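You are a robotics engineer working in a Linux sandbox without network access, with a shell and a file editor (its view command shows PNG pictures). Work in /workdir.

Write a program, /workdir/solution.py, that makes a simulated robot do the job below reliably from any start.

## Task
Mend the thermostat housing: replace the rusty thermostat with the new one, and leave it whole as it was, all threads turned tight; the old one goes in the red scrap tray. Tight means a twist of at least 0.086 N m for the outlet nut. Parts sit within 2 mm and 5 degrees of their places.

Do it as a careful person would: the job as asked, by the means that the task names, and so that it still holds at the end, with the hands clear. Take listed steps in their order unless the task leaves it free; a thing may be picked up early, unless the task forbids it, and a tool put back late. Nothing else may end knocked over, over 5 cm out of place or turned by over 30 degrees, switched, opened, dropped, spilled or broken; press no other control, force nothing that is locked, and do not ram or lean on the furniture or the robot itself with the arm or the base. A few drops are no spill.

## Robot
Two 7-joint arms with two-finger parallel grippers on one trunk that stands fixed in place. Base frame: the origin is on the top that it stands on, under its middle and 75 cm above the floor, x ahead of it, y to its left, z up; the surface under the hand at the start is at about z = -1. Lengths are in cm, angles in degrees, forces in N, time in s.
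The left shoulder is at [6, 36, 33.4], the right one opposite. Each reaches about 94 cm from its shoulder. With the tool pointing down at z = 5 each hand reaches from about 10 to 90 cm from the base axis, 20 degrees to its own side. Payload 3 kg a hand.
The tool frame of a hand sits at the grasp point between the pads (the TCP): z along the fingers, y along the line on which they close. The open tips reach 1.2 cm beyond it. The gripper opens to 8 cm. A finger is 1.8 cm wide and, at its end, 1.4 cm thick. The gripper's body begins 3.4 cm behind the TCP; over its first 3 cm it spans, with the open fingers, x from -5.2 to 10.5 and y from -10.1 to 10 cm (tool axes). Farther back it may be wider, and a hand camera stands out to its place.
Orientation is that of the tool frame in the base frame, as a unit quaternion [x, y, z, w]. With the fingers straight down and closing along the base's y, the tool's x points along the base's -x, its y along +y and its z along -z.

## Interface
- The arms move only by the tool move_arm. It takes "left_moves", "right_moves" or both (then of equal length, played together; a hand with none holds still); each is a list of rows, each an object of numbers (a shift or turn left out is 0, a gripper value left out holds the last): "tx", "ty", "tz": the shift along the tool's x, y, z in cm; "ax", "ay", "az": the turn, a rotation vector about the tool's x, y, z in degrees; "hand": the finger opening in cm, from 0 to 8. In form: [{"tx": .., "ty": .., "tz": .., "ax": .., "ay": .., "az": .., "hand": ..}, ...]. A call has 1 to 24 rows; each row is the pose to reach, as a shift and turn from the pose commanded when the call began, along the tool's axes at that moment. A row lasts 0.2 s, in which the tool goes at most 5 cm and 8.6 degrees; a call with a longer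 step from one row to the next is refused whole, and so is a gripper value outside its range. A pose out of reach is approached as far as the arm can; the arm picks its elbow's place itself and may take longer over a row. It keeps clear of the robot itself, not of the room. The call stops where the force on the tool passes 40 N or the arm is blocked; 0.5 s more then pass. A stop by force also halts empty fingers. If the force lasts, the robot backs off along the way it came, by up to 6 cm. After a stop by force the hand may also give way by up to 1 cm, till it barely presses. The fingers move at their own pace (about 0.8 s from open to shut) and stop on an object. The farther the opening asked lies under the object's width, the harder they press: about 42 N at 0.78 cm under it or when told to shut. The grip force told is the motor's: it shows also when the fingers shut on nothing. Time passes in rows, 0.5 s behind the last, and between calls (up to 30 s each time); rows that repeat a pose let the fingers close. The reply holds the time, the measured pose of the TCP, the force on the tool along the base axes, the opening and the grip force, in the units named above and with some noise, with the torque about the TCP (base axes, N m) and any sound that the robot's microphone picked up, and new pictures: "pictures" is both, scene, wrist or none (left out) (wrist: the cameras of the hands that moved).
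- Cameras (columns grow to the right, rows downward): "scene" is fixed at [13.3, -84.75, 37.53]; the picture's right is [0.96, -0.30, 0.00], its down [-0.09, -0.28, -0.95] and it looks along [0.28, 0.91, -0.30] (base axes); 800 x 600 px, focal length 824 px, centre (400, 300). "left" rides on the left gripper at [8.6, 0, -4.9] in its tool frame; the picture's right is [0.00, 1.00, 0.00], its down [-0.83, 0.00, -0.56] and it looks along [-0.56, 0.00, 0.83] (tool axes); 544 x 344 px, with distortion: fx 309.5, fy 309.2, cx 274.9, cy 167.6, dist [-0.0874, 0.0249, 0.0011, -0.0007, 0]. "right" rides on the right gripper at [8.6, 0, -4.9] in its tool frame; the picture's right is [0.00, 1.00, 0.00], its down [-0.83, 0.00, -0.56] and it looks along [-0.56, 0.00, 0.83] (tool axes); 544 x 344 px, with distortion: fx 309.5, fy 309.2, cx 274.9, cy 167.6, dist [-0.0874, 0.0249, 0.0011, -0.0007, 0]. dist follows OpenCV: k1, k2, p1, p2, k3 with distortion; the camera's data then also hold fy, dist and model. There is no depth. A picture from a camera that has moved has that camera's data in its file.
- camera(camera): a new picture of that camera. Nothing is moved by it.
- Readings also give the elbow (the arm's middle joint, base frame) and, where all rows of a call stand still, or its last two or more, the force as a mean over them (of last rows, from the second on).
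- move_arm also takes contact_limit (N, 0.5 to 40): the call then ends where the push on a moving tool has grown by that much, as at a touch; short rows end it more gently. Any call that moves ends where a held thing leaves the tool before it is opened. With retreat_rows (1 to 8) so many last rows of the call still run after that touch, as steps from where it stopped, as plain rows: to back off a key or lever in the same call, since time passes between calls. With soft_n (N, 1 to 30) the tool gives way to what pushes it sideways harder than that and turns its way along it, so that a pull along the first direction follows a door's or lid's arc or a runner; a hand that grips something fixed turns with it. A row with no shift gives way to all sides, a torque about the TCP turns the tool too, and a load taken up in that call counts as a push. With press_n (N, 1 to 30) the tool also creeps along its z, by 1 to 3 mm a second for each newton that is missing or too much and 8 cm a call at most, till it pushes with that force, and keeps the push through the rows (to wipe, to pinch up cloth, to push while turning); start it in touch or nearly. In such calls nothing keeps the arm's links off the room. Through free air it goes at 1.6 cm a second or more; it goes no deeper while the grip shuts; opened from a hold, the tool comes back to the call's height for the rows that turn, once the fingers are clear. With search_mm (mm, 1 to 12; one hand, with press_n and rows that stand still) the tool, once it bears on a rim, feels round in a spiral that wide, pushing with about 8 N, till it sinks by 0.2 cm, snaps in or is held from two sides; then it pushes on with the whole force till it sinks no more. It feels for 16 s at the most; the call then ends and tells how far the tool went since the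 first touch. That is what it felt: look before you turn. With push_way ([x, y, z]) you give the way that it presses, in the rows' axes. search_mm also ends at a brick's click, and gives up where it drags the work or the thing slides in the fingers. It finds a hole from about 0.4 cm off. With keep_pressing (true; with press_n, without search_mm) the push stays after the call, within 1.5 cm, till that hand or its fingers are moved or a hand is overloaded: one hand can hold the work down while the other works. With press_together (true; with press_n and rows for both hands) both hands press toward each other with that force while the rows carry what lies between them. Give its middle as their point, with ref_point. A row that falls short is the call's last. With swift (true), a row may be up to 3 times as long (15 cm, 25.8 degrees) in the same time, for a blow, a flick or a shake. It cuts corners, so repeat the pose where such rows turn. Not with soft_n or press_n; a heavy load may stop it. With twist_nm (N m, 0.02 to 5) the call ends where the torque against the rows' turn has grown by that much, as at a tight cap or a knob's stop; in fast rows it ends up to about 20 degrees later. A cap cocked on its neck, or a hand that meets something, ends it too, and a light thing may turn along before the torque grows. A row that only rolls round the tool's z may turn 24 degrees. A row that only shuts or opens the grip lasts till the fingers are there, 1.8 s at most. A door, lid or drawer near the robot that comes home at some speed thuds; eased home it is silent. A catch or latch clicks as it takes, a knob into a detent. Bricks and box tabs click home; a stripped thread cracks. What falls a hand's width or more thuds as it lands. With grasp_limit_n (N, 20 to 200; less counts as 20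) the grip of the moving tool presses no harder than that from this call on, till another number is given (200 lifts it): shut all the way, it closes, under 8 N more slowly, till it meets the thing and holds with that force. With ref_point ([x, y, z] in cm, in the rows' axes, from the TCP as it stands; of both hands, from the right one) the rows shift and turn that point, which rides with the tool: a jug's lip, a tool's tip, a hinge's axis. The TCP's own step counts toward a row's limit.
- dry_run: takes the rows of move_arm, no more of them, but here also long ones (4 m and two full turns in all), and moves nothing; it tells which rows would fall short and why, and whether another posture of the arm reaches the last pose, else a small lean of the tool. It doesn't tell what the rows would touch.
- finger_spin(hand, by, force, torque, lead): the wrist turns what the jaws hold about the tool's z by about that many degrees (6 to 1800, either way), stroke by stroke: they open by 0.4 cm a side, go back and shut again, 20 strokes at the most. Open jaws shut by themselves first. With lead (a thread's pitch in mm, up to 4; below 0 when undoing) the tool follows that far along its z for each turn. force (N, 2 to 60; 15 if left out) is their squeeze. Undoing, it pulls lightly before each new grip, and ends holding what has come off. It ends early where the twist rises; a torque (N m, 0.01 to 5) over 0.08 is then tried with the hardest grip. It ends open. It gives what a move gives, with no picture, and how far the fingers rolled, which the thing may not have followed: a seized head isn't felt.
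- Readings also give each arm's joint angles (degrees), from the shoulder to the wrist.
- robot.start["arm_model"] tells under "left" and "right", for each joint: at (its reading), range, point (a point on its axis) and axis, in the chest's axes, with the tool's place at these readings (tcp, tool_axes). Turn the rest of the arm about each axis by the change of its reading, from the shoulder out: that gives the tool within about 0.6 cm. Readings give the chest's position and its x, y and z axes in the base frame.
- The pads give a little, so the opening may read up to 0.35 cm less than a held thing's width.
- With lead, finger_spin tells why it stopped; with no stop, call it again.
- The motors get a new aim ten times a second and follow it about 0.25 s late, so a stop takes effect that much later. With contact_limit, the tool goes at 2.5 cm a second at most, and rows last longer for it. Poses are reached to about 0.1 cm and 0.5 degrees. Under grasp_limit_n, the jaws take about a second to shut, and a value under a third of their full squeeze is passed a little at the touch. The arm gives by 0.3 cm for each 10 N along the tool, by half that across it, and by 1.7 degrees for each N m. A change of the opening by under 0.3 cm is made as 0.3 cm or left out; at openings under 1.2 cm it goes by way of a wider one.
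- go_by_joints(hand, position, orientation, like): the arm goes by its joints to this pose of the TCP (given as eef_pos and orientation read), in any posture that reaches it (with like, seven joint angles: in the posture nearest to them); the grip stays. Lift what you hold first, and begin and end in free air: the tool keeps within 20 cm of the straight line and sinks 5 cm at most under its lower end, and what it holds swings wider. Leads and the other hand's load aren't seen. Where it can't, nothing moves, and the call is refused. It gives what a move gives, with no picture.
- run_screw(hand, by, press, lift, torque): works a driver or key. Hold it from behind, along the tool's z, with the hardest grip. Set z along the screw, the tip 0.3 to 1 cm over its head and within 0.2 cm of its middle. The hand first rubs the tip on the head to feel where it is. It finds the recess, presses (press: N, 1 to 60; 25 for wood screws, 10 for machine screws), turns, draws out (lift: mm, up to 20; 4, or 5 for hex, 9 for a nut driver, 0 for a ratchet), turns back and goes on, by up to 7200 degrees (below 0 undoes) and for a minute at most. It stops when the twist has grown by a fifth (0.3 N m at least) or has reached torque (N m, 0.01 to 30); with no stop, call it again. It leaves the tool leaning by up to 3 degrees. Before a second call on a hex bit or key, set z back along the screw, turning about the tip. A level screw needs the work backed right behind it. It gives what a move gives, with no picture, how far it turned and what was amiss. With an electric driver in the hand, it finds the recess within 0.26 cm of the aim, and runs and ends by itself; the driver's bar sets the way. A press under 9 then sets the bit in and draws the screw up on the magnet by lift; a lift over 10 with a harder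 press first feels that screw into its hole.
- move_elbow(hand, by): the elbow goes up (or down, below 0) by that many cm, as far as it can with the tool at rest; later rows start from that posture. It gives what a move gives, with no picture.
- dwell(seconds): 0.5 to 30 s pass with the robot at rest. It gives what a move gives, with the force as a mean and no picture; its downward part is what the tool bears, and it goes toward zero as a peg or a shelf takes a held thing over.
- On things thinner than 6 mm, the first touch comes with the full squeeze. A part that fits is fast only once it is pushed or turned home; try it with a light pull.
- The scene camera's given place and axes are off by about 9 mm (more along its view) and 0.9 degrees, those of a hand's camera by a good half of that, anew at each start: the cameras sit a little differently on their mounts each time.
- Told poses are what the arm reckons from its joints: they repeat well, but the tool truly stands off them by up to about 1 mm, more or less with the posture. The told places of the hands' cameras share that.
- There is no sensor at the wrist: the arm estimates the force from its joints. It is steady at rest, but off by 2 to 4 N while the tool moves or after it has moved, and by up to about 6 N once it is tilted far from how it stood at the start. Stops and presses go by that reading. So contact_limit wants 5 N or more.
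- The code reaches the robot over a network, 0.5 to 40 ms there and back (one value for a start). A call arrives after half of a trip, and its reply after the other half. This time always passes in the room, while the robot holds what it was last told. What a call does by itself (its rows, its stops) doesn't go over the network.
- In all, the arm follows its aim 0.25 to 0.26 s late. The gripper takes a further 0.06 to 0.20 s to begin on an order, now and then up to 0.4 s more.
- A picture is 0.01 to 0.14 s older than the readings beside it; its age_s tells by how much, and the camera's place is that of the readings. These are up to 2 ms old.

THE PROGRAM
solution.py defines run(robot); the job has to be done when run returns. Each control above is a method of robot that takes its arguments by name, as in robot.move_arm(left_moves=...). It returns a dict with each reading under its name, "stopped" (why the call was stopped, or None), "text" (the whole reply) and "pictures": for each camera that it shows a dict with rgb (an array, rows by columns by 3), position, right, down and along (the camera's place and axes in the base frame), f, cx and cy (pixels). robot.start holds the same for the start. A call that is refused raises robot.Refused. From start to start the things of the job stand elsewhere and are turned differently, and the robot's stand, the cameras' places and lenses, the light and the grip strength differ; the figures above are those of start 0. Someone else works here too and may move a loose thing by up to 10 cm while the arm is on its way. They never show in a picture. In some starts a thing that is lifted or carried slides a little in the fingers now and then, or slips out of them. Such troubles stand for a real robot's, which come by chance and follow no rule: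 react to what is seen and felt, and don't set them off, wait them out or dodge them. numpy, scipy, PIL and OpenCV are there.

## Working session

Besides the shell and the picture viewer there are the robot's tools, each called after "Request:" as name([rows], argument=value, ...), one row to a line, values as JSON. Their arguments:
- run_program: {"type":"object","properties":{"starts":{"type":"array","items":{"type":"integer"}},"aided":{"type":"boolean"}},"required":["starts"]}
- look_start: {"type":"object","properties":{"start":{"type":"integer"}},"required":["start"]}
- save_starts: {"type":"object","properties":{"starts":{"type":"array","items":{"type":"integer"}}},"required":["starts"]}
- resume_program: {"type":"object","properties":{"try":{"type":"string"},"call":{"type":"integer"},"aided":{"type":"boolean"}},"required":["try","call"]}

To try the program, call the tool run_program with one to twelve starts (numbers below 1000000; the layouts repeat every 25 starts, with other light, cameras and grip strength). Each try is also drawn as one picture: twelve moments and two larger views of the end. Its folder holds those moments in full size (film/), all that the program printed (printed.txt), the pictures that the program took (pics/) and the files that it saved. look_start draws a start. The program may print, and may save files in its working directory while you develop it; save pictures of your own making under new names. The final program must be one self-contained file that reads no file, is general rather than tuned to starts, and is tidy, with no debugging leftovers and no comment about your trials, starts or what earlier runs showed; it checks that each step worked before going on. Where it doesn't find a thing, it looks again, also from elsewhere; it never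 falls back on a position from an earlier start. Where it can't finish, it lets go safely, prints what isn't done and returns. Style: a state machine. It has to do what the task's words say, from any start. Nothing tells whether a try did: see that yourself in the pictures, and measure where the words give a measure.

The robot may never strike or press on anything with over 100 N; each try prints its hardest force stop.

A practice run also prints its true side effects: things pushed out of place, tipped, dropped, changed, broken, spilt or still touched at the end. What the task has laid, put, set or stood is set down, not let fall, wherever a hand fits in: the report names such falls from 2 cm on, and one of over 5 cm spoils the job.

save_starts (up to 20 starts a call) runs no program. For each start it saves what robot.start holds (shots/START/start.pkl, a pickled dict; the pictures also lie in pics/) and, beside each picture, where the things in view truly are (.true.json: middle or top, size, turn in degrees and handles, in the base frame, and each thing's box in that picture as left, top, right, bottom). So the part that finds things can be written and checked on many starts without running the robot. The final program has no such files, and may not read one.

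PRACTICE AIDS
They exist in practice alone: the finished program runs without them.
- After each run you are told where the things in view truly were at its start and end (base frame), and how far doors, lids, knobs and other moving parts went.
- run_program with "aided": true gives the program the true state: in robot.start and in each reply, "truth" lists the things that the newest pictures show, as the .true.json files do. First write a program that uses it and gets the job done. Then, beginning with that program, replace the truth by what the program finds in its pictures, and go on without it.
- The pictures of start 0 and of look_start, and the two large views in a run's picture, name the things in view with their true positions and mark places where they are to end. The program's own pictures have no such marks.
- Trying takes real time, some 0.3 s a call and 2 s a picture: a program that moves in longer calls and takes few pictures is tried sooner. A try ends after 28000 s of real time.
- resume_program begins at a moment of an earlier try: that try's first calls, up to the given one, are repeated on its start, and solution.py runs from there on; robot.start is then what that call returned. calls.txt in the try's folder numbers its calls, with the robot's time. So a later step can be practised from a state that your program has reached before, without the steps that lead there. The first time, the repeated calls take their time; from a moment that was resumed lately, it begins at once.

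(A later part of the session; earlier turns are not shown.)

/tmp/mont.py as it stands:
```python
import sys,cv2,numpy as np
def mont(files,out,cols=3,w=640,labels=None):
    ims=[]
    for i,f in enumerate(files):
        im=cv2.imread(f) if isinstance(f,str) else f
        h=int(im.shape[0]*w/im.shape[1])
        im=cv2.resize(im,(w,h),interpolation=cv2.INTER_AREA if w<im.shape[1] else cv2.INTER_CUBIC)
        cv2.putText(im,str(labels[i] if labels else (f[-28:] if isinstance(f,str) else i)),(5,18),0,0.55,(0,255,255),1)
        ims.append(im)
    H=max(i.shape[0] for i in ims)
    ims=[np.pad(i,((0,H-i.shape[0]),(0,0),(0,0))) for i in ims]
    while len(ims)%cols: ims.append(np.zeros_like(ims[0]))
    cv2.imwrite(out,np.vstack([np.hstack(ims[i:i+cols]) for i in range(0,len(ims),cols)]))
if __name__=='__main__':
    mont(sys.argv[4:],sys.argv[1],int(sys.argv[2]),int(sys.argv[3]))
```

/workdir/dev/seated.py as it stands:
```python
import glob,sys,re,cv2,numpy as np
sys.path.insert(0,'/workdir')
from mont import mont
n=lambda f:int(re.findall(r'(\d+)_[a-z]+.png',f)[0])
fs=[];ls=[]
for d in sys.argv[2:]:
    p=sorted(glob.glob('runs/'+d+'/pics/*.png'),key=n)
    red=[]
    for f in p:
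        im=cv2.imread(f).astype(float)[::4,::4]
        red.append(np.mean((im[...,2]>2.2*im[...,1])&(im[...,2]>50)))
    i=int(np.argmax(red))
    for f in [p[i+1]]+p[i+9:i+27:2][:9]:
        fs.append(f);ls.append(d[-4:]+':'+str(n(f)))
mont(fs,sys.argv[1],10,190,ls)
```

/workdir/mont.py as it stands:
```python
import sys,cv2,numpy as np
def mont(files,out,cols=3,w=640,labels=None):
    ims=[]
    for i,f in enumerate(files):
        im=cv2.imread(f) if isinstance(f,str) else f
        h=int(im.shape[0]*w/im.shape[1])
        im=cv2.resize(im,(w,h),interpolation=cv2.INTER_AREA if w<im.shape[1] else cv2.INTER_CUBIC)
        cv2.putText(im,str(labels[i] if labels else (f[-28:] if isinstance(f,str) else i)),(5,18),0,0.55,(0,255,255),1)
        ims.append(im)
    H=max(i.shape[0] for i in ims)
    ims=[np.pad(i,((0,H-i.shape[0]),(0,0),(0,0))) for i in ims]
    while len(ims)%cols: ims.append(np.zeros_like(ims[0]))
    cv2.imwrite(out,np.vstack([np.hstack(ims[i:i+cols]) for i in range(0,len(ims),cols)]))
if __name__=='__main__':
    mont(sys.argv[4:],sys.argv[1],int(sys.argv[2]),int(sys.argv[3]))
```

```bash
cd /workdir && awk 'length>120 {print FILENAME": "FNR": "length}' solution.py; grep -n "open(\|pickle\|truth\|RESUME\|imwrite\|\.save(" solution.py | head; sed -n 1655,2023p solution.py
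```

```text
# ---------------------------------------------------------------- the job

class State(Enum):
    SURVEY = auto()
    CALIBRATE = auto()
    CHOOSE = auto()
    UNDO_NUT = auto()
    REMOVE_OUTLET = auto()
    SCRAP_OLD = auto()
    FIT_NEW = auto()
    FIT_OUTLET = auto()
    FIT_NUT = auto()
    TIGHTEN_NUT = auto()
    PUT_BACK = auto()
    FINISH = auto()
    RECOVER = auto()
    SEARCH = auto()
    STAND_UP = auto()
    MAKE_WAY = auto()
    GIVE_UP = auto()
    DONE = auto()


# Rounds of views for the left hand; the right hand takes their mirror images.
SURVEY_VIEWS = [[(35, 30, 42, -60, 0), (35, 30, 42, -120, 0), (35, 30, 42, -180, 0)],
                [(33, 24, 42, -155, -22), (33, 24, 42, -30, -22)],
                [(32, 40, 42, 0, 0), (32, 40, 42, 40, -15)]]
# How well a thing has to match after each round; with more of the table seen, the best match is more surely right.
SURVEY_MATCHES = (0.22, 0.16, 0.1)
KNOB_GRIP, MIDDLE_GRIP = Grip(3.15, 1.97, 3.6), Grip(1.0, 1.97, 6.3, foot=2.2)
OUTLET_GRIP, LUG_GRIP = Grip(3.6, 3.26, 5.0, tilts=(0, -15, 15, -28, 30)), Grip(-0.2, 1.84, 3.4)
NECK_GRIP, BODY_GRIP = Grip(8.8, 3.26, 5.0, tilts=(0, -15, 15)), Grip(4.3, 6.92, 8.0, range(0, 360, 60), (0,))
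NUT_SWEEP, THREAD_START, LAST_FLATS = 38, 8, 9
UNSCREWED = frame_at((0, 0, THREAD_FLATS * PITCH / 6), THREAD_START)
PATIENCE = 8


class Job:
    """The state machine: each state's method does one step, checks it and returns the next state."""

    def __init__(self, robot):
        self.housing = Thing('housing', HOUSING, grip=NECK_GRIP)
        self.outlet = Thing('outlet', OUTLET, period=120, grip=OUTLET_GRIP)
        self.nuts = [Thing('nut', NUT, period=60, grip=Grip(0.3, 1.27, 2.2, range(0, 360, 60))) for _ in STUDS]
        self.old = Thing('rusty thermostat', thermostat_solids('brown', 'brown'), period=ROUND, grip=KNOB_GRIP)
        self.new = Thing('new thermostat', thermostat_solids('grey', 'rubber'), period=ROUND, grip=KNOB_GRIP)
        self.tray = Thing('scrap tray', TRAY, period=180)
        self.leaflet = Thing('leaflet', LEAFLET)
        self.seats = {nut: frame_at((*stud, NUT_SEAT), bearing(-stud)) for nut, stud in zip(self.nuts, STUDS)}
        self.seats[self.outlet] = frame_at((0, 0, OUTLET_SEAT))
        self.seats[self.old] = frame_at((0, 0, THERMOSTAT_SEAT))
        self.housing.bear(dict(self.seats))
        self.seats[self.new] = self.seats[self.old]
        self.bench = Fitter(robot, self.housing, [self.tray, self.leaflet, self.new])
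        self.twists = {}
        self.interrupted, self.failures = None, Counter()

    def survey(self):
        """Find the housing, the tray, the leaflet and the new thermostat."""
        bench, pictures, missing = self.bench, [], list(self.bench.things)
        for views, match in zip(SURVEY_VIEWS, SURVEY_MATCHES):
            for arm in bench.arms:
                arm.move([*arm.pose[:2], 42, *arm.pose[3:]], opening=8)
                for view in views:
                    arm.move(np.multiply(view, (1, arm.sign, 1, arm.sign, 1)))
                    pictures.append(bench.look(arm))
                seat_camera([picture for picture in pictures if picture.arm is arm])
            for thing in list(missing):
                frames = [frame_at((18, 0, bench.table), yaw) for yaw in range(0, thing.period, 10)]
                found = [other for other in bench.things if other not in missing]
                for picture, other in product(pictures, found):
                    picture.hide_thing(other)
                if spot(pictures, thing, frames, (40, 60), found, count=16, rise=0.3) > match:
                    missing.remove(thing)
            if not missing:
                bench.set_table(self.housing.place[2])
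                bench.map_table(pictures, self.leaflet)
                return State.CALIBRATE
        raise Trouble('not found: ' + ', '.join(thing.name for thing in missing))

    def calibrate(self):
        """Begin with the arm that stands farther from the housing."""
        bench = self.bench
        bench.take_up(max(bench.arms, key=lambda arm: -arm.sign * self.housing.place[1]))
        bench.calibrate(self.housing)
        bench.set_table(self.housing.place[2])
        return State.CHOOSE

    def choose(self):
        """Tell the next step from what stands where."""
        bench, fitted = self.bench, self.housing.parts
        opening, loose_nut = self.new not in fitted, any(nut in fitted and nut not in self.twists for nut in self.nuts)
        bolted = any(nut in fitted and self.flats_up(nut) < THREAD_FLATS / 2 for nut in self.nuts)
        self.housing.grip = NECK_GRIP if bolted else None if self.outlet in fitted else BODY_GRIP
        self.outlet.grip, self.old.grip, self.new.grip = OUTLET_GRIP, KNOB_GRIP, KNOB_GRIP
        due = {State.SEARCH: bench.lost,
               State.CALIBRATE: not any(arm.calibrated for arm in bench.arms),
               State.MAKE_WAY: bench.hemmed_in and self.housing.grip,
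               State.STAND_UP: self.fallen(),
               State.UNDO_NUT: opening and loose_nut,
               State.REMOVE_OUTLET: opening and self.outlet in fitted,
               State.SCRAP_OLD: self.old not in self.tray.parts,
               State.FIT_NEW: opening,
               State.FIT_OUTLET: self.outlet not in fitted,
               State.TIGHTEN_NUT: loose_nut,
               State.FIT_NUT: len(self.twists) < len(self.nuts),
               State.PUT_BACK: self.housing in bench.homes}
        return next((state for state in due if due[state]), State.FINISH)

    def fallen(self):
        """The things that do not stand on the table and that a hand may get at."""
        return [thing for thing in self.bench.things if not (self.bench.stands(thing) or thing in self.bench.hemmed_in)]

    def nut_costs(self, frames, change):
        """What it costs to turn the hardest nut with the housing in each frame, at a price for changing arms."""
        bench = self.bench
        tasks = np.array([swept(grasp_pose(nut, frame @ self.seats[nut], yaw), NUT_SWEEP)
                          for frame in frames for nut in self.nuts for yaw in (0, 180)])
        costs = [bench.rate(arm, tasks, spare=self.housing)[0] + change * (arm is not bench.arm) for arm in bench.arms]
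        return np.reshape(costs, (2, len(frames), 3, 2)).min(3).max(2).min(0)

    def make_room(self, bearable):
        """Where the hands have too little room to turn the nuts, stand the housing in the open."""
        here = self.nut_costs([self.housing.frame], 0)[0]
        if self.housing.grip and here > bearable:
            frame, cost = self.open_place()
            if cost < here - 2:
                self.move_housing(frame)

    def open_place(self):
        """The frame in which the housing is easiest to work on, and what that costs."""
        housing = self.housing
        places = self.bench.free_places(housing, 0.0, (housing.place + HUB) / 2, 24, 3.0)
        if not (places and self.bench.hemmed_in):
            places.append(housing.place)
        moves = list(product(places, (0, -25, 25, -50, 50)))
        frames = [frame_at(place, housing.yaw + turn) for place, turn in moves]
        parked = [nut.place for nut in self.nuts if nut in self.bench.things]
        effort = [np.linalg.norm(place - housing.place) / 8 + abs(turn) / 40
                  + sum(max(14 - np.linalg.norm(place - other), 0) for other in parked) for place, turn in moves]
        return min(zip(frames, self.nut_costs(frames, 2) + effort), key=lambda option: option[1])

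    def move_housing(self, frame):
        bench, housing = self.bench, self.housing
        goal = Goal([frame], host=housing)
        bench.fetch(housing, goal)
        bench.homes.setdefault(housing, frame_at((*housing.place[:2], bench.table), housing.yaw))
        bench.set_down(goal)

    def flats_up(self, nut):
        """By how many flats a nut on its stud is undone."""
        return round((self.housing.parts[nut][2, 3] - NUT_SEAT) / PITCH * 6)

    def reach_nut(self, nut):
        self.bench.reach(nut, [(0, 0), (180, 0)], lambda arm: np.array([0, 4]), NUT_SWEEP)
        self.bench.arm.move(raised(self.bench.arm.pose, TURNING_RISE))
        self.bench.workplace.frame = self.housing.frame

    def undo_nut(self):
        """Take one nut off and stand it on the table."""
        bench, housing = self.bench, self.housing
        nut = next(nut for nut in self.nuts if nut in housing.parts)
        self.make_room(AWKWARD * (0.5 if nut is self.nuts[0] else 1.5))
        self.reach_nut(nut)
        arm = bench.arm
        if not self.flats_up(nut):
            wrench_nut(arm, (0, 30))
        bench.screw(nut, THREAD_FLATS + 1 - self.flats_up(nut))
        for flat in range(24):
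            middle = arm.pose if flat else raised(arm.pose, -TURNING_RISE)
            arm.move(turned(middle, -30))
            arm.jaws(0)
            arm.move(turned(middle, THREAD_START))
            still = bench.kept_still(housing)
            if not bench.is_threaded(housing):
                break
            if not still:
                raise Trouble('a nut sticks on its stud')
            arm.move(turned(middle, 30))
            arm.jaws(NUT_SLACK)
            arm.move(raised(middle, PITCH / 6))
        else:
            raise Trouble('a nut does not come off')
        housing.bear({**housing.parts, nut: self.seats[nut] @ UNSCREWED})
        bench.lift(nut)
        bench.park()
        return State.CHOOSE

    def remove_outlet(self):
        """Draw the outlet off its studs and stand it on the table."""
        self.bench.shift(self.outlet, Goal(self.bench.parking(self.outlet, (self.housing.place + HUB) / 2)))
        return State.CHOOSE

    def is_scrapped(self):
        """Whether the hand camera shows the rusty thermostat in the scrap tray."""
        self.bench.find(self.tray)
        inside = np.stack(np.meshgrid(np.arange(-6.0, 7), np.arange(-4.0, 5), 2.5), -1)[:, :, 0]
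        return np.sum(plan_view([self.bench.look()], carried(self.tray.frame, inside), ['rust'])[0] > 0.4) >= 5

    def scrap_old(self):
        """Stand the rusty thermostat in the scrap tray."""
        bench, tray = self.bench, self.tray
        seats = [frame_at((x, 0, TRAY_FLOOR), yaw) for x in (0, -2, 2) for yaw in self.old.grip.yaws]
        bench.bring(self.old, Goal(tray.frame @ seats, host=tray))
        seat = bench.hover(tray, seats, 0.6)
        bench.lower(tray.frame @ seat)
        bench.release(seat, tray)
        if not self.is_scrapped():
            raise bench.lose(self.old, 'is not in the scrap tray')
        return State.CHOOSE

    def fit(self, part, seats, depth, tilt):
        bench, housing = self.bench, self.housing
        bench.bring(part, Goal(housing.frame @ seats, host=housing, tilt=tilt))
        bench.release(bench.insert(housing, seats, depth, 0.14), housing)
        if not bench.sits(part, bench.look()):
            raise bench.lose(part, 'does not sit right')

    def fit_new(self):
        """Seat the new thermostat."""
        self.fit(self.new, [frame_at((0, 0, THERMOSTAT_SEAT), yaw) for yaw in self.new.grip.yaws], 0.45, SUNK_TILT)
        return State.CHOOSE

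    def fit_outlet(self):
        """Slide the outlet back over the studs."""
        self.make_room(1.5 * AWKWARD)
        self.fit(self.outlet, [self.seats[self.outlet]], STUD_TOP - OUTLET_SEAT, max(OUTLET_GRIP.tilts))
        return State.CHOOSE

    def fit_nut(self):
        """Start one nut on its thread."""
        bench, housing = self.bench, self.housing
        nut = min((nut for nut in self.nuts if nut not in housing.parts), key=lambda nut: nut in bench.hemmed_in)
        seats = [self.seats[nut] @ UNSCREWED @ frame_at(0, yaw) for yaw in (0, 180)]
        self.make_room(1.5 * AWKWARD)
        bench.bring(nut, Goal(housing.frame @ seats, host=housing, tilt=0, sweep=NUT_SWEEP))
        bench.insert(housing, seats, 0.4, 0.09, NUT_SWEEP)
        arm = bench.arm
        middle = turned(raised(arm.pose, 0.1), -THREAD_START)
        arm.move(turned(middle, -30))
        if not bench.is_threaded(housing):
            raise Trouble('a nut has not caught its thread')
        bench.let_go(seats[0] @ frame_at(0, -THREAD_START), housing)
        arm.jaws(NUT_SLACK)
        arm.move(raised(middle, TURNING_RISE))
        return State.TIGHTEN_NUT

    def tighten_nut(self):
        """Run the started nut down and turn it till the twist says that it is tight."""
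        bench = self.bench
        nut = next(nut for nut in self.nuts if nut in self.housing.parts and nut not in self.twists)
        if np.linalg.norm(bench.arm.position - grasp_pose(nut, bench.frame(nut), 0)[:3]) > 0.6:
            self.reach_nut(nut)
        bench.screw(nut, min(LAST_FLATS - self.flats_up(nut), 0))
        twist = bench.tighten(nut)
        self.housing.bear({**self.housing.parts, nut: self.seats[nut]})
        bench.arm.move(raised(bench.arm.pose, 3.5), step=1.0)
        if not bench.sits(nut, bench.look()):
            raise Trouble('a nut does not bear on the outlet')
        self.twists[nut] = twist
        return State.CHOOSE

    def put_back(self):
        """Return the housing to where it was taken from."""
        self.move_housing(self.bench.homes[self.housing])
        del self.bench.homes[self.housing]
        return State.CHOOSE

    def finish(self):
        """Take the hand clear of the work."""
        self.bench.withdraw()
        print('Done. Twists of the nuts:', ', '.join(f'{twist:.2f} N m' for twist in self.twists.values()))
        return State.DONE

    def recover(self):
        """Empty the hand after a step that failed."""
        bench = self.bench
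        if not bench.arm or self.failures[self.interrupted] > PATIENCE:
            return State.GIVE_UP
        bench.balks.update([thing for thing in bench.hemmed_in if bench.balks[thing] < 3])
        bench.free_hand()
        return State.CHOOSE

    def search(self):
        """Find a lost thing: in its seat, or else wherever it lies."""
        bench, housing, thing = self.bench, self.housing, self.bench.lost[-1]
        if housing in bench.things:
            if not bench.arm.calibrated:
                bench.calibrate(housing)
            seat = self.seats[thing] @ UNSCREWED if thing in self.nuts else self.seats.get(thing)
            if seat is not None and bench.finds_seated(thing, housing, seat):
                return State.CHOOSE
        bench.search(thing, housing.place + (0, 0, OUTLET_SEAT))
        if bench.stands(thing):
            del self.failures[State.STAND_UP]
        return State.CHOOSE

    def stand_up(self):
        """Stand a fallen part on the table.

        Where no hand gets at it, the outlet is taken by its top lug and a thermostat by its middle,
        unless it is the rusty one and lies in the tray.
        """
        bench, part = self.bench, self.fallen()[0]
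        try:
            bench.pick_up_fallen(part)
        except OutOfReach:
            if part is self.old and self.tray.distance(carried(part.frame, part.corners.mean(0)[None])) < 0:
                bench.detach(part)
                self.tray.bear({part: np.linalg.inv(self.tray.frame) @ part.frame})
                return State.CHOOSE
            if part is self.outlet:
                part.grip = LUG_GRIP._replace(beside=1.05 * STUDS[np.argmax(STUDS @ part.frame[2, :2])])
                bench.pick_up_fallen(part)
            elif part in (self.old, self.new):
                part.grip = MIDDLE_GRIP
                bench.pick_up_anyhow(part)
            else:
                raise
        bench.park()
        return State.CHOOSE

    def make_way(self):
        """Move the neighbour that hinders most away from a thing that no hand gets at; after a failure, the next."""
        bench = self.bench
        sought = next(iter(bench.hemmed_in))
        movable = [thing for thing in bench.things
                   if thing.grip and bench.stands(thing) and thing not in bench.hemmed_in]
        movable.sort(key=lambda thing: thing.distance(sought.place[None]) - thing.top)
        neighbour = movable and movable[self.failures[State.MAKE_WAY] % len(movable)]
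        try:
            if neighbour is self.housing:
                self.move_housing(self.open_place()[0])
            elif neighbour:
                bench.shift(neighbour, Goal(bench.parking(neighbour, (neighbour.place + HUB) / 2)))
        finally:
            bench.hemmed_in.clear()
        if sought in bench.things and not bench.stands(sought):
            bench.miss(sought)
        return State.CHOOSE

    def give_up(self):
        """Let go safely and tell what is left."""
        bench = self.bench
        for step in (bench.free_hand, bench.lay_down, bench.withdraw) if bench.arm else ():
            with suppress(Trouble, bench.robot.Refused):
                step()
        done = {'scrapping the rusty thermostat': self.old in self.tray.parts,
                'seating the new thermostat': self.new in self.housing.parts,
                'refitting the outlet': self.new in self.housing.parts and self.outlet in self.housing.parts,
                'tightening the nuts': len(self.twists) == len(self.nuts),
                'putting the housing back': self.housing not in bench.homes}
        print('Not done:', ', '.join(step for step in done if not done[step]) or 'taking the hand clear')
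        return State.DONE

    def work(self, state):
        while state is not State.DONE:
            try:
                state = getattr(self, state.name.lower())()
            except (Trouble, self.bench.robot.Refused) as trouble:
                print(f'{state.name}: {trouble}')
                if state is not State.RECOVER:
                    self.interrupted = state
                self.failures[self.interrupted] += 1
                state = State.RECOVER


def run(robot):
    Job(robot).work(State.SURVEY)
```

Request:
run_program(starts=[5010,5012,5014,5015,5016,5017,5018,5019,5020,5021,5022,5024])

```text
start 5010: the program ran to its end; ended at 1600 s after 1096 calls; force stops 0; side effects: none; picture: runs/070_start5010/film.png
truly, at the start (base frame, cm): thermostat housing middle [10.4, 17.0, 3.2], turned -31.0 degrees; new thermostat middle [15.1, -2.2, 1.1], turned -39.0 degrees; water outlet middle [10.9, 18.8, 7.3], turned -31.0 degrees; outlet nut middle [12.9, 22.1, 6.8], turned -31.0 degrees; outlet nut middle [5.3, 17.8, 6.8], turned -31.0 degrees; outlet nut middle [12.8, 13.4, 6.8], turned -31.0 degrees; rusty thermostat middle [10.3, 17.8, 3.3], turned -31.0 degrees; scrap top [22.1, 38.9, -0.5], turned -92.0 degrees; leaflet middle [49.5, 12.5, 12.3], turned -83.0 degrees; red scrap tray middle [22.1, 38.9, 0.6], turned -92.0 degrees
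truly, at the end (base frame, cm): thermostat housing middle [10.3, 16.9, 3.2], turned -31.0 degrees; new thermostat middle [10.2, 17.7, 3.3], turned -20.0 degrees; water outlet middle [10.9, 18.8, 7.3], turned -30.0 degrees; outlet nut middle [12.8, 22.0, 6.8], turned 86.0 degrees; outlet nut middle [5.2, 17.7, 6.8], turned -62.0 degrees; outlet nut middle [12.7, 13.3, 6.8], turned 85.0 degrees; rusty thermostat middle [21.9, 36.9, 1.5], turned 27.0 degrees; scrap top [22.1, 38.9, -0.5], turned -92.0 degrees; leaflet middle [49.5, 12.5, 12.3], turned -83.0 degrees
UNDO_NUT: the right arm stopped: stopped in row 7 (right hand): the held thing left the tool; the commanded pose is now the measured one
RECOVER: the nut has slipped out of the fingers
SCRAP_OLD: the right arm stopped: stopped in row 19 (right hand): the held thing left the tool; the commanded pose is now the measured one
RECOVER: the rusty thermostat has slipped out of the fingers
Done. Twists of the nuts: 0.14 N m, 0.16 N m, 0.30 N m

start 5012: the program ran to its end; ended at 2168 s after 916 calls; force stops 0; side effects: none; picture: runs/070_start5012/film.png
truly, at the start (base frame, cm): thermostat housing middle [8.2, 16.5, 3.6], turned -68.0 degrees; new thermostat middle [11.5, -7.4, 1.5], turned 20.0 degrees; water outlet middle [9.8, 17.6, 7.7], turned -68.0 degrees; outlet nut middle [13.3, 19.0, 7.2], turned -68.0 degrees; outlet nut middle [4.7, 20.2, 7.2], turned -68.0 degrees; outlet nut middle [8.0, 12.2, 7.2], turned -68.0 degrees; scrap top [24.6, 41.8, -0.1], turned -98.0 degrees; leaflet middle [49.6, 22.5, 12.7], turned -104.0 degrees; red scrap tray middle [24.6, 41.8, 1.0], turned -98.0 degrees
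truly, at the end (base frame, cm): thermostat housing middle [8.3, 16.6, 3.6], turned -68.0 degrees; water outlet middle [9.9, 17.7, 7.7], turned -68.0 degrees; outlet nut middle [13.4, 19.1, 7.2], turned 52.0 degrees; outlet nut middle [4.8, 20.3, 7.2], turned 109.0 degrees; outlet nut middle [8.1, 12.3, 7.2], turned 50.0 degrees; rusty thermostat middle [24.6, 39.9, 1.9], turned -69.0 degrees; scrap top [24.6, 41.8, -0.1], turned -98.0 degrees; leaflet middle [49.6, 22.5, 12.7], turned -104.0 degrees
Done. Twists of the nuts: 0.17 N m, 0.14 N m, 0.28 N m

start 5014: the program ran to its end; ended at 1395 s after 885 calls; force stops 0; side effects: none; picture: runs/070_start5014/film.png
truly, at the start (base frame, cm): thermostat housing middle [15.5, -17.3, 3.8], turned -125.0 degrees; new thermostat middle [32.4, -11.2, 1.7], turned 113.0 degrees; water outlet middle [17.3, -18.0, 7.9], turned -125.0 degrees; outlet nut middle [20.4, -20.1, 7.4], turned -125.0 degrees; outlet nut middle [16.6, -12.3, 7.4], turned -125.0 degrees; outlet nut middle [11.7, -19.5, 7.4], turned -125.0 degrees; rusty thermostat middle [16.2, -17.3, 3.9], turned -125.0 degrees; scrap top [23.3, 26.6, 0.1], turned -94.0 degrees; leaflet middle [52.5, 8.3, 12.9], turned -90.0 degrees
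truly, at the end (base frame, cm): thermostat housing middle [15.5, -17.4, 3.8], turned -125.0 degrees; new thermostat middle [16.3, -17.4, 3.9], turned 96.0 degrees; water outlet middle [17.3, -18.1, 7.9], turned -125.0 degrees; outlet nut middle [20.4, -20.3, 7.4], turned 173.0 degrees; outlet nut middle [16.8, -12.4, 7.4], turned -7.0 degrees; outlet nut middle [11.8, -19.5, 7.4], turned -68.0 degrees; rusty thermostat middle [23.2, 24.2, 2.1], turned 136.0 degrees; leaflet middle [52.5, 8.3, 12.9], turned -90.0 degrees
Done. Twists of the nuts: 0.21 N m, 0.21 N m, 0.15 N m

start 5015: the program ran to its end; ended at 2149 s after 983 calls; force stops 0; side effects: none; picture: runs/070_start5015/film.png
truly, at the start (base frame, cm): thermostat housing middle [9.4, -20.1, 4.0], turned -67.0 degrees; water outlet middle [11.0, -18.9, 8.0], turned -67.0 degrees; outlet nut middle [14.4, -17.5, 7.6], turned -67.0 degrees; outlet nut middle [5.8, -16.4, 7.6], turned -67.0 degrees; outlet nut middle [9.2, -24.4, 7.6], turned -67.0 degrees; rusty thermostat middle [9.8, -19.4, 4.1], turned -67.0 degrees; scrap top [21.1, 7.2, 0.2], turned -102.0 degrees; leaflet middle [44.1, -22.3, 13.1], turned -95.0 degrees
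truly, at the end (base frame, cm): thermostat housing middle [9.4, -20.1, 4.0], turned -67.0 degrees; new thermostat middle [9.9, -19.5, 4.1], turned -108.0 degrees; water outlet middle [10.9, -19.0, 8.0], turned -68.0 degrees; outlet nut middle [14.4, -17.5, 7.6], turned -6.0 degrees; outlet nut middle [5.9, -16.4, 7.6], turned 110.0 degrees; outlet nut middle [9.2, -24.4, 7.6], turned 52.0 degrees; rusty thermostat middle [20.3, 5.3, 2.3], turned -72.0 degrees; scrap top [21.1, 7.2, 0.2], turned -102.0 degrees; red scrap tray middle [21.1, 7.2, 1.3], turned -102.0 degrees; leaflet middle [44.1, -22.3, 13.1], turned -95.0 degrees
Done. Twists of the nuts: 0.15 N m, 0.19 N m, 0.12 N m

start 5016: the program ran to its end; ended at 1448 s after 921 calls; force stops 0; side effects: none; picture: runs/070_start5016/film.png
truly, at the start (base frame, cm): thermostat housing middle [18.0, -11.3, 4.0], turned -146.0 degrees; new thermostat middle [18.9, -29.1, 1.9], turned 17.0 degrees; water outlet middle [19.4, -12.6, 8.1], turned -146.0 degrees; outlet nut middle [20.9, -7.1, 7.6], turned -146.0 degrees; outlet nut middle [13.7, -11.9, 7.6], turned -146.0 degrees; scrap top [20.5, 8.0, 0.3], turned -93.0 degrees; leaflet middle [47.3, -20.4, 13.1], turned -91.0 degrees; red scrap tray middle [20.5, 8.0, 1.4], turned -93.0 degrees
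truly, at the end (base frame, cm): thermostat housing middle [18.0, -11.2, 4.0], turned -146.0 degrees; water outlet middle [19.4, -12.6, 8.1], turned -146.0 degrees; outlet nut middle [21.6, -15.6, 7.6], turned -27.0 degrees; outlet nut middle [20.9, -7.0, 7.6], turned -28.0 degrees; outlet nut middle [13.8, -11.9, 7.6], turned -30.0 degrees; rusty thermostat middle [20.2, 6.1, 2.3], turned -162.0 degrees; scrap top [20.5, 8.0, 0.3], turned -93.0 degrees; red scrap tray middle [20.5, 8.0, 1.4], turned -93.0 degrees; leaflet middle [47.3, -20.4, 13.1], turned -91.0 degrees
Done. Twists of the nuts: 0.13 N m, 0.24 N m, 0.23 N m

start 5017: the program ran to its end; ended at 1747 s after 1172 calls; force stops 1, the hardest at 63 N; side effects: none; picture: runs/070_start5017/film.png
truly, at the start (base frame, cm): thermostat housing middle [15.4, 11.0, 4.0], turned -120.0 degrees; new thermostat middle [11.5, -20.8, 1.9], turned -92.0 degrees; water outlet middle [17.2, 10.5, 8.0], turned -120.0 degrees; outlet nut middle [20.5, 8.6, 7.5], turned -120.0 degrees; outlet nut middle [16.1, 16.1, 7.5], turned -120.0 degrees; outlet nut middle [11.8, 8.6, 7.5], turned -120.0 degrees; leaflet middle [44.2, -12.4, 13.1], turned -106.0 degrees
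truly, at the end (base frame, cm): thermostat housing middle [15.4, 11.0, 4.0], turned -120.0 degrees; new thermostat middle [16.1, 11.1, 4.1], turned -101.0 degrees; water outlet middle [17.3, 10.5, 8.0], turned -120.0 degrees; outlet nut middle [20.5, 8.6, 7.6], turned 176.0 degrees; outlet nut middle [16.2, 16.1, 7.6], turned -122.0 degrees; outlet nut middle [11.8, 8.6, 7.6], turned -64.0 degrees; rusty thermostat middle [25.7, 27.3, 2.3], turned -14.0 degrees; scrap top [25.6, 29.3, 0.2], turned -103.0 degrees; leaflet middle [44.2, -12.4, 13.1], turned -106.0 degrees
UNDO_NUT: the right arm stopped: stopped in row 23 (right hand): the held thing left the tool; the commanded pose is now the measured one
RECOVER: the nut has slipped out of the fingers
REMOVE_OUTLET: the right arm stopped: stopped in row 12 (right hand): the held thing left the tool; the commanded pose is now the measured one
RECOVER: the outlet has slipped out of the fingers
FIT_NEW: the right arm stopped: stopped in row 1 (right hand): the force on the tool passed its limit at 63 N (the readings are from after the stop); the commanded pose is now the measured one
FIT_OUTLET: the left arm stopped: stopped in row 6 (left hand): the held thing left the tool; the commanded pose is now the measured one
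RECOVER: the outlet has slipped out of the fingers
FIT_NUT: the right arm stopped: stopped in row 4 (right hand): the held thing left the tool; the commanded pose is now the measured one
RECOVER: the nut has slipped out of the fingers
STAND_UP: the nut was put down askew
Done. Twists of the nuts: 0.17 N m, 0.24 N m, 0.30 N m

start 5018: the program ran to its end; ended at 1436 s after 913 calls; force stops 0; side effects: none; picture: runs/070_start5018/film.png
truly, at the start (base frame, cm): thermostat housing middle [10.1, -17.2, 3.7], turned -101.0 degrees; new thermostat middle [20.4, 6.1, 1.6], turned -129.0 degrees; water outlet middle [12.0, -17.1, 7.7], turned -101.0 degrees; outlet nut middle [15.7, -17.8, 7.3], turned -101.0 degrees; outlet nut middle [9.1, -12.2, 7.3], turned -101.0 degrees; outlet nut middle [7.5, -20.7, 7.3], turned -101.0 degrees; scrap top [13.8, 19.0, -0.1], turned -81.0 degrees; leaflet middle [45.0, 2.6, 12.8], turned -78.0 degrees
truly, at the end (base frame, cm): thermostat housing middle [10.0, -17.1, 3.7], turned -101.0 degrees; water outlet middle [12.0, -17.0, 7.7], turned -101.0 degrees; outlet nut middle [15.7, -17.8, 7.3], turned -104.0 degrees; outlet nut middle [9.1, -12.1, 7.3], turned 16.0 degrees; outlet nut middle [7.5, -20.6, 7.3], turned -106.0 degrees; rusty thermostat middle [14.4, 16.9, 2.0], turned -171.0 degrees; scrap top [13.8, 19.0, -0.1], turned -81.0 degrees; leaflet middle [44.6, 4.0, 12.8], turned -78.0 degrees; red scrap tray middle [13.8, 19.0, 1.0], turned -81.0 degrees
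Done. Twists of the nuts: 0.19 N m, 0.20 N m, 0.22 N m

start 5019: the program ran to its end; ended at 1351 s after 857 calls; force stops 0; side effects: none; picture: runs/070_start5019/film.png
truly, at the start (base frame, cm): thermostat housing middle [16.3, 13.7, 4.1], turned -68.0 degrees; new thermostat middle [20.6, -4.9, 2.0], turned 59.0 degrees; water outlet middle [17.8, 14.7, 8.2], turned -68.0 degrees; outlet nut middle [21.3, 16.1, 7.7], turned -68.0 degrees; outlet nut middle [12.8, 17.4, 7.7], turned -68.0 degrees; outlet nut middle [16.0, 9.4, 7.7], turned -68.0 degrees; rusty thermostat middle [16.7, 14.3, 4.2], turned -68.0 degrees; scrap top [27.3, 36.6, 0.4], turned -101.0 degrees; leaflet middle [48.7, -5.7, 13.2], turned -100.0 degrees; red scrap tray middle [27.3, 36.6, 1.5], turned -101.0 degrees
truly, at the end (base frame, cm): thermostat housing middle [16.3, 13.6, 4.1], turned -69.0 degrees; new thermostat middle [16.7, 14.4, 4.2], turned 21.0 degrees; water outlet middle [17.9, 14.8, 8.2], turned -69.0 degrees; outlet nut middle [21.4, 16.1, 7.7], turned -132.0 degrees; outlet nut middle [12.8, 17.4, 7.7], turned 48.0 degrees; outlet nut middle [16.0, 9.3, 7.7], turned 167.0 degrees; rusty thermostat middle [27.0, 34.6, 2.4], turned 9.0 degrees; scrap top [27.3, 36.6, 0.4], turned -101.0 degrees; leaflet middle [48.7, -5.7, 13.2], turned -100.0 degrees
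Done. Twists of the nuts: 0.24 N m, 0.12 N m, 0.14 N m

start 5020: the program ran to its end; ended at 1631 s after 1130 calls; force stops 0; side effects: none; picture: runs/070_start5020/film.png
truly, at the start (base frame, cm): thermostat housing middle [20.0, -4.9, 3.4], turned -100.0 degrees; new thermostat middle [21.8, -21.1, 1.4], turned 101.0 degrees; water outlet middle [22.0, -4.8, 7.5], turned -100.0 degrees; outlet nut middle [25.7, -5.5, 7.0], turned -100.0 degrees; outlet nut middle [19.1, 0.1, 7.0], turned -100.0 degrees; outlet nut middle [17.5, -8.4, 7.0], turned -100.0 degrees; scrap top [20.6, 20.0, -0.3], turned -90.0 degrees; leaflet middle [46.0, -7.5, 12.5], turned -86.0 degrees
truly, at the end (base frame, cm): thermostat housing middle [20.0, -4.9, 3.4], turned -101.0 degrees; water outlet middle [22.0, -4.8, 7.5], turned -100.0 degrees; outlet nut middle [25.7, -5.5, 7.0], turned -104.0 degrees; outlet nut middle [19.1, 0.1, 7.0], turned 135.0 degrees; outlet nut middle [17.5, -8.4, 7.0], turned 104.0 degrees; rusty thermostat middle [20.9, 18.0, 1.8], turned -140.0 degrees; scrap top [20.6, 20.0, -0.3], turned -90.0 degrees; leaflet middle [46.9, -7.6, 12.5], turned -86.0 degrees; red scrap tray middle [20.6, 20.0, 0.8], turned -90.0 degrees
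FIT_NUT: the left arm stopped: stopped in row 13 (left hand): the held thing left the tool; the commanded pose is now the measured one
RECOVER: the nut has slipped out of the fingers
STAND_UP: the nut was put down askew
STAND_UP: the nut was put down askew
Done. Twists of the nuts: 0.36 N m, 0.17 N m, 0.30 N m

start 5021: the program ran to its end; ended at 1379 s after 878 calls; force stops 0; side effects: none; picture: runs/070_start5021/film.png
truly, at the start (base frame, cm): thermostat housing middle [21.6, -8.4, 4.0], turned -112.0 degrees; new thermostat middle [3.1, -16.3, 1.9], turned 147.0 degrees; water outlet middle [23.5, -8.7, 8.0], turned -112.0 degrees; outlet nut middle [27.0, -10.0, 7.5], turned -112.0 degrees; outlet nut middle [21.6, -3.3, 7.5], turned -112.0 degrees; outlet nut middle [18.4, -11.3, 7.5], turned -112.0 degrees; rusty thermostat middle [22.4, -8.2, 4.1], turned -112.0 degrees; scrap top [19.8, 18.9, 0.2], turned -90.0 degrees; leaflet middle [43.8, 4.1, 13.1], turned -86.0 degrees
truly, at the end (base frame, cm): thermostat housing middle [21.8, -8.5, 4.0], turned -112.0 degrees; new thermostat middle [22.5, -8.3, 4.1], turned 168.0 degrees; water outlet middle [23.7, -8.8, 8.0], turned -112.0 degrees; outlet nut middle [27.2, -10.2, 7.6], turned -173.0 degrees; outlet nut middle [21.8, -3.4, 7.6], turned 7.0 degrees; outlet nut middle [18.6, -11.4, 7.6], turned 5.0 degrees; rusty thermostat middle [19.7, 18.8, 2.3], turned 139.0 degrees; scrap top [19.8, 18.9, 0.2], turned -90.0 degrees; leaflet middle [43.8, 4.1, 13.1], turned -86.0 degrees; red scrap tray middle [19.8, 18.9, 1.3], turned -90.0 degrees
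Done. Twists of the nuts: 0.18 N m, 0.14 N m, 0.18 N m

start 5022: the program ran to its end; ended at 1368 s after 888 calls; force stops 0; side effects: none; picture: runs/070_start5022/film.png
truly, at the start (base frame, cm): thermostat housing middle [19.7, -18.5, 3.9], turned -153.0 degrees; new thermostat middle [22.0, -38.8, 1.8], turned -160.0 degrees; water outlet middle [20.9, -20.0, 7.9], turned -153.0 degrees; outlet nut middle [22.6, -23.3, 7.4], turned -153.0 degrees; outlet nut middle [23.1, -14.7, 7.4], turned -153.0 degrees; outlet nut middle [15.4, -18.6, 7.4], turned -153.0 degrees; scrap top [15.1, 9.8, 0.1], turned -78.0 degrees; leaflet middle [42.9, -1.2, 13.0], turned -81.0 degrees
truly, at the end (base frame, cm): thermostat housing middle [19.7, -18.6, 3.9], turned -153.0 degrees; water outlet middle [21.0, -20.0, 7.9], turned -153.0 degrees; outlet nut middle [22.7, -23.4, 7.5], turned -154.0 degrees; outlet nut middle [23.1, -14.7, 7.5], turned -35.0 degrees; outlet nut middle [15.4, -18.7, 7.5], turned 146.0 degrees; rusty thermostat middle [15.5, 7.8, 2.2], turned -108.0 degrees; scrap top [15.1, 9.8, 0.1], turned -78.0 degrees; leaflet middle [42.9, -1.2, 13.0], turned -81.0 degrees; red scrap tray middle [15.1, 9.8, 1.2], turned -78.0 degrees
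Done. Twists of the nuts: 0.14 N m, 0.12 N m, 0.11 N m

start 5024: the program ran to its end; ended at 2078 s after 959 calls; force stops 0; side effects: none; picture: runs/070_start5024/film.png
truly, at the start (base frame, cm): thermostat housing middle [23.4, -3.9, 3.2], turned -78.0 degrees; new thermostat middle [13.0, -22.4, 1.1], turned 177.0 degrees; water outlet middle [25.1, -3.1, 7.2], turned -78.0 degrees; outlet nut middle [28.8, -2.3, 6.8], turned -78.0 degrees; outlet nut middle [20.5, 0.3, 6.8], turned -78.0 degrees; outlet nut middle [22.4, -8.1, 6.8], turned -78.0 degrees; scrap top [20.6, 23.0, -0.6], turned -95.0 degrees; leaflet middle [46.0, 0.0, 12.3], turned -101.0 degrees
truly, at the end (base frame, cm): thermostat housing middle [23.8, -3.8, 3.2], turned -78.0 degrees; new thermostat middle [24.3, -3.3, 3.3], turned 32.0 degrees; water outlet middle [25.6, -3.0, 7.2], turned -78.0 degrees; outlet nut middle [29.2, -2.2, 6.8], turned 41.0 degrees; outlet nut middle [20.9, 0.4, 6.8], turned -140.0 degrees; outlet nut middle [22.8, -8.0, 6.8], turned -140.0 degrees; rusty thermostat middle [20.8, 20.5, 1.5], turned -165.0 degrees; scrap top [20.6, 23.0, -0.6], turned -95.0 degrees; leaflet middle [46.0, 0.0, 12.3], turned -101.0 degrees; red scrap tray middle [20.6, 23.0, 0.5], turned -95.0 degrees
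REMOVE_OUTLET: the left arm stopped: stopped in row 7 (left hand): the held thing left the tool; the commanded pose is now the measured one
RECOVER: the outlet has slipped out of the fingers
FIT_NEW: the left arm stopped: stopped in row 13 (left hand): the held thing left the tool; the commanded pose is now the measured one
RECOVER: the new thermostat has slipped out of the fingers
Done. Twists of the nuts: 0.12 N m, 0.21 N m, 0.15 N m
```

```bash
cd /workdir && export OMP_NUM_THREADS=1 OPENBLAS_NUM_THREADS=1 && python dev/seated.py view/seat.png $(cd runs; ls -d 070_start*) ; ls runs/070_start5017 | head -20; grep -n "63 N\|passed its limit" runs/070_start5017/calls.txt | head; head -c 1200 runs/070_start5017/calls.txt
```

```text
calls.txt
film
film.png
pics
printed.txt
solution.py
1 1.2 s move_arm
2 3.5 s move_arm
3 3.5 s camera
4 5.8 s move_arm
5 5.8 s camera
6 8.0 s move_arm
7 8.0 s camera
8 9.3 s move_arm
9 12.3 s move_arm
10 12.3 s camera
11 14.5 s move_arm
12 14.6 s camera
13 16.8 s move_arm
14 16.8 s camera
15 24.8 s go_by_joints
16 28.3 s go_by_joints
17 30.4 s go_by_joints
18 34.3 s go_by_joints
19 34.4 s dry_run
20 35.1 s move_arm
21 38.1 s move_arm
22 38.8 s move_arm
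23 38.8 s camera
24 39.1 s dry_run
25 39.9 s move_arm
26 42.8 s move_arm
27 43.5 s move_arm
28 43.6 s camera
29 43.8 s dry_run
30 44.6 s move_arm
31 47.5 s move_arm
32 48.3 s move_arm
33 48.3 s camera
34 51.3 s dry_run
35 52.1 s move_arm
36 53.4 s move_arm
37 53.5 s camera
38 54.6 s move_arm
39 54.6 s camera
40 55.5 s move_arm
41 58.1 s move_arm
42 58.8 s move_arm
43 59.5 s move_arm
44 60.3 s move_arm
45 61.0 s move_arm
46 61.8 s move_arm
47 62.5 s move_arm
48 63.5 s move_arm
49 63.5 s camera
50 64.6 s move_arm
51 64.7 s camera
52 64.9 s dry_run
53 66.0 s move_arm
54 68.2 s move_arm
55 68.2 s camera
56 70.8 s move_arm
57 70.8 s camera
58 73.1 s move_arm
59 73.9 s move_arm
60 75.2 s move_arm
61 76.5 s move_arm
62 76.6 s camera
63 76.8 s dry_run
64 77.5 s move_arm
65 79.7 s move_arm
66 7
```

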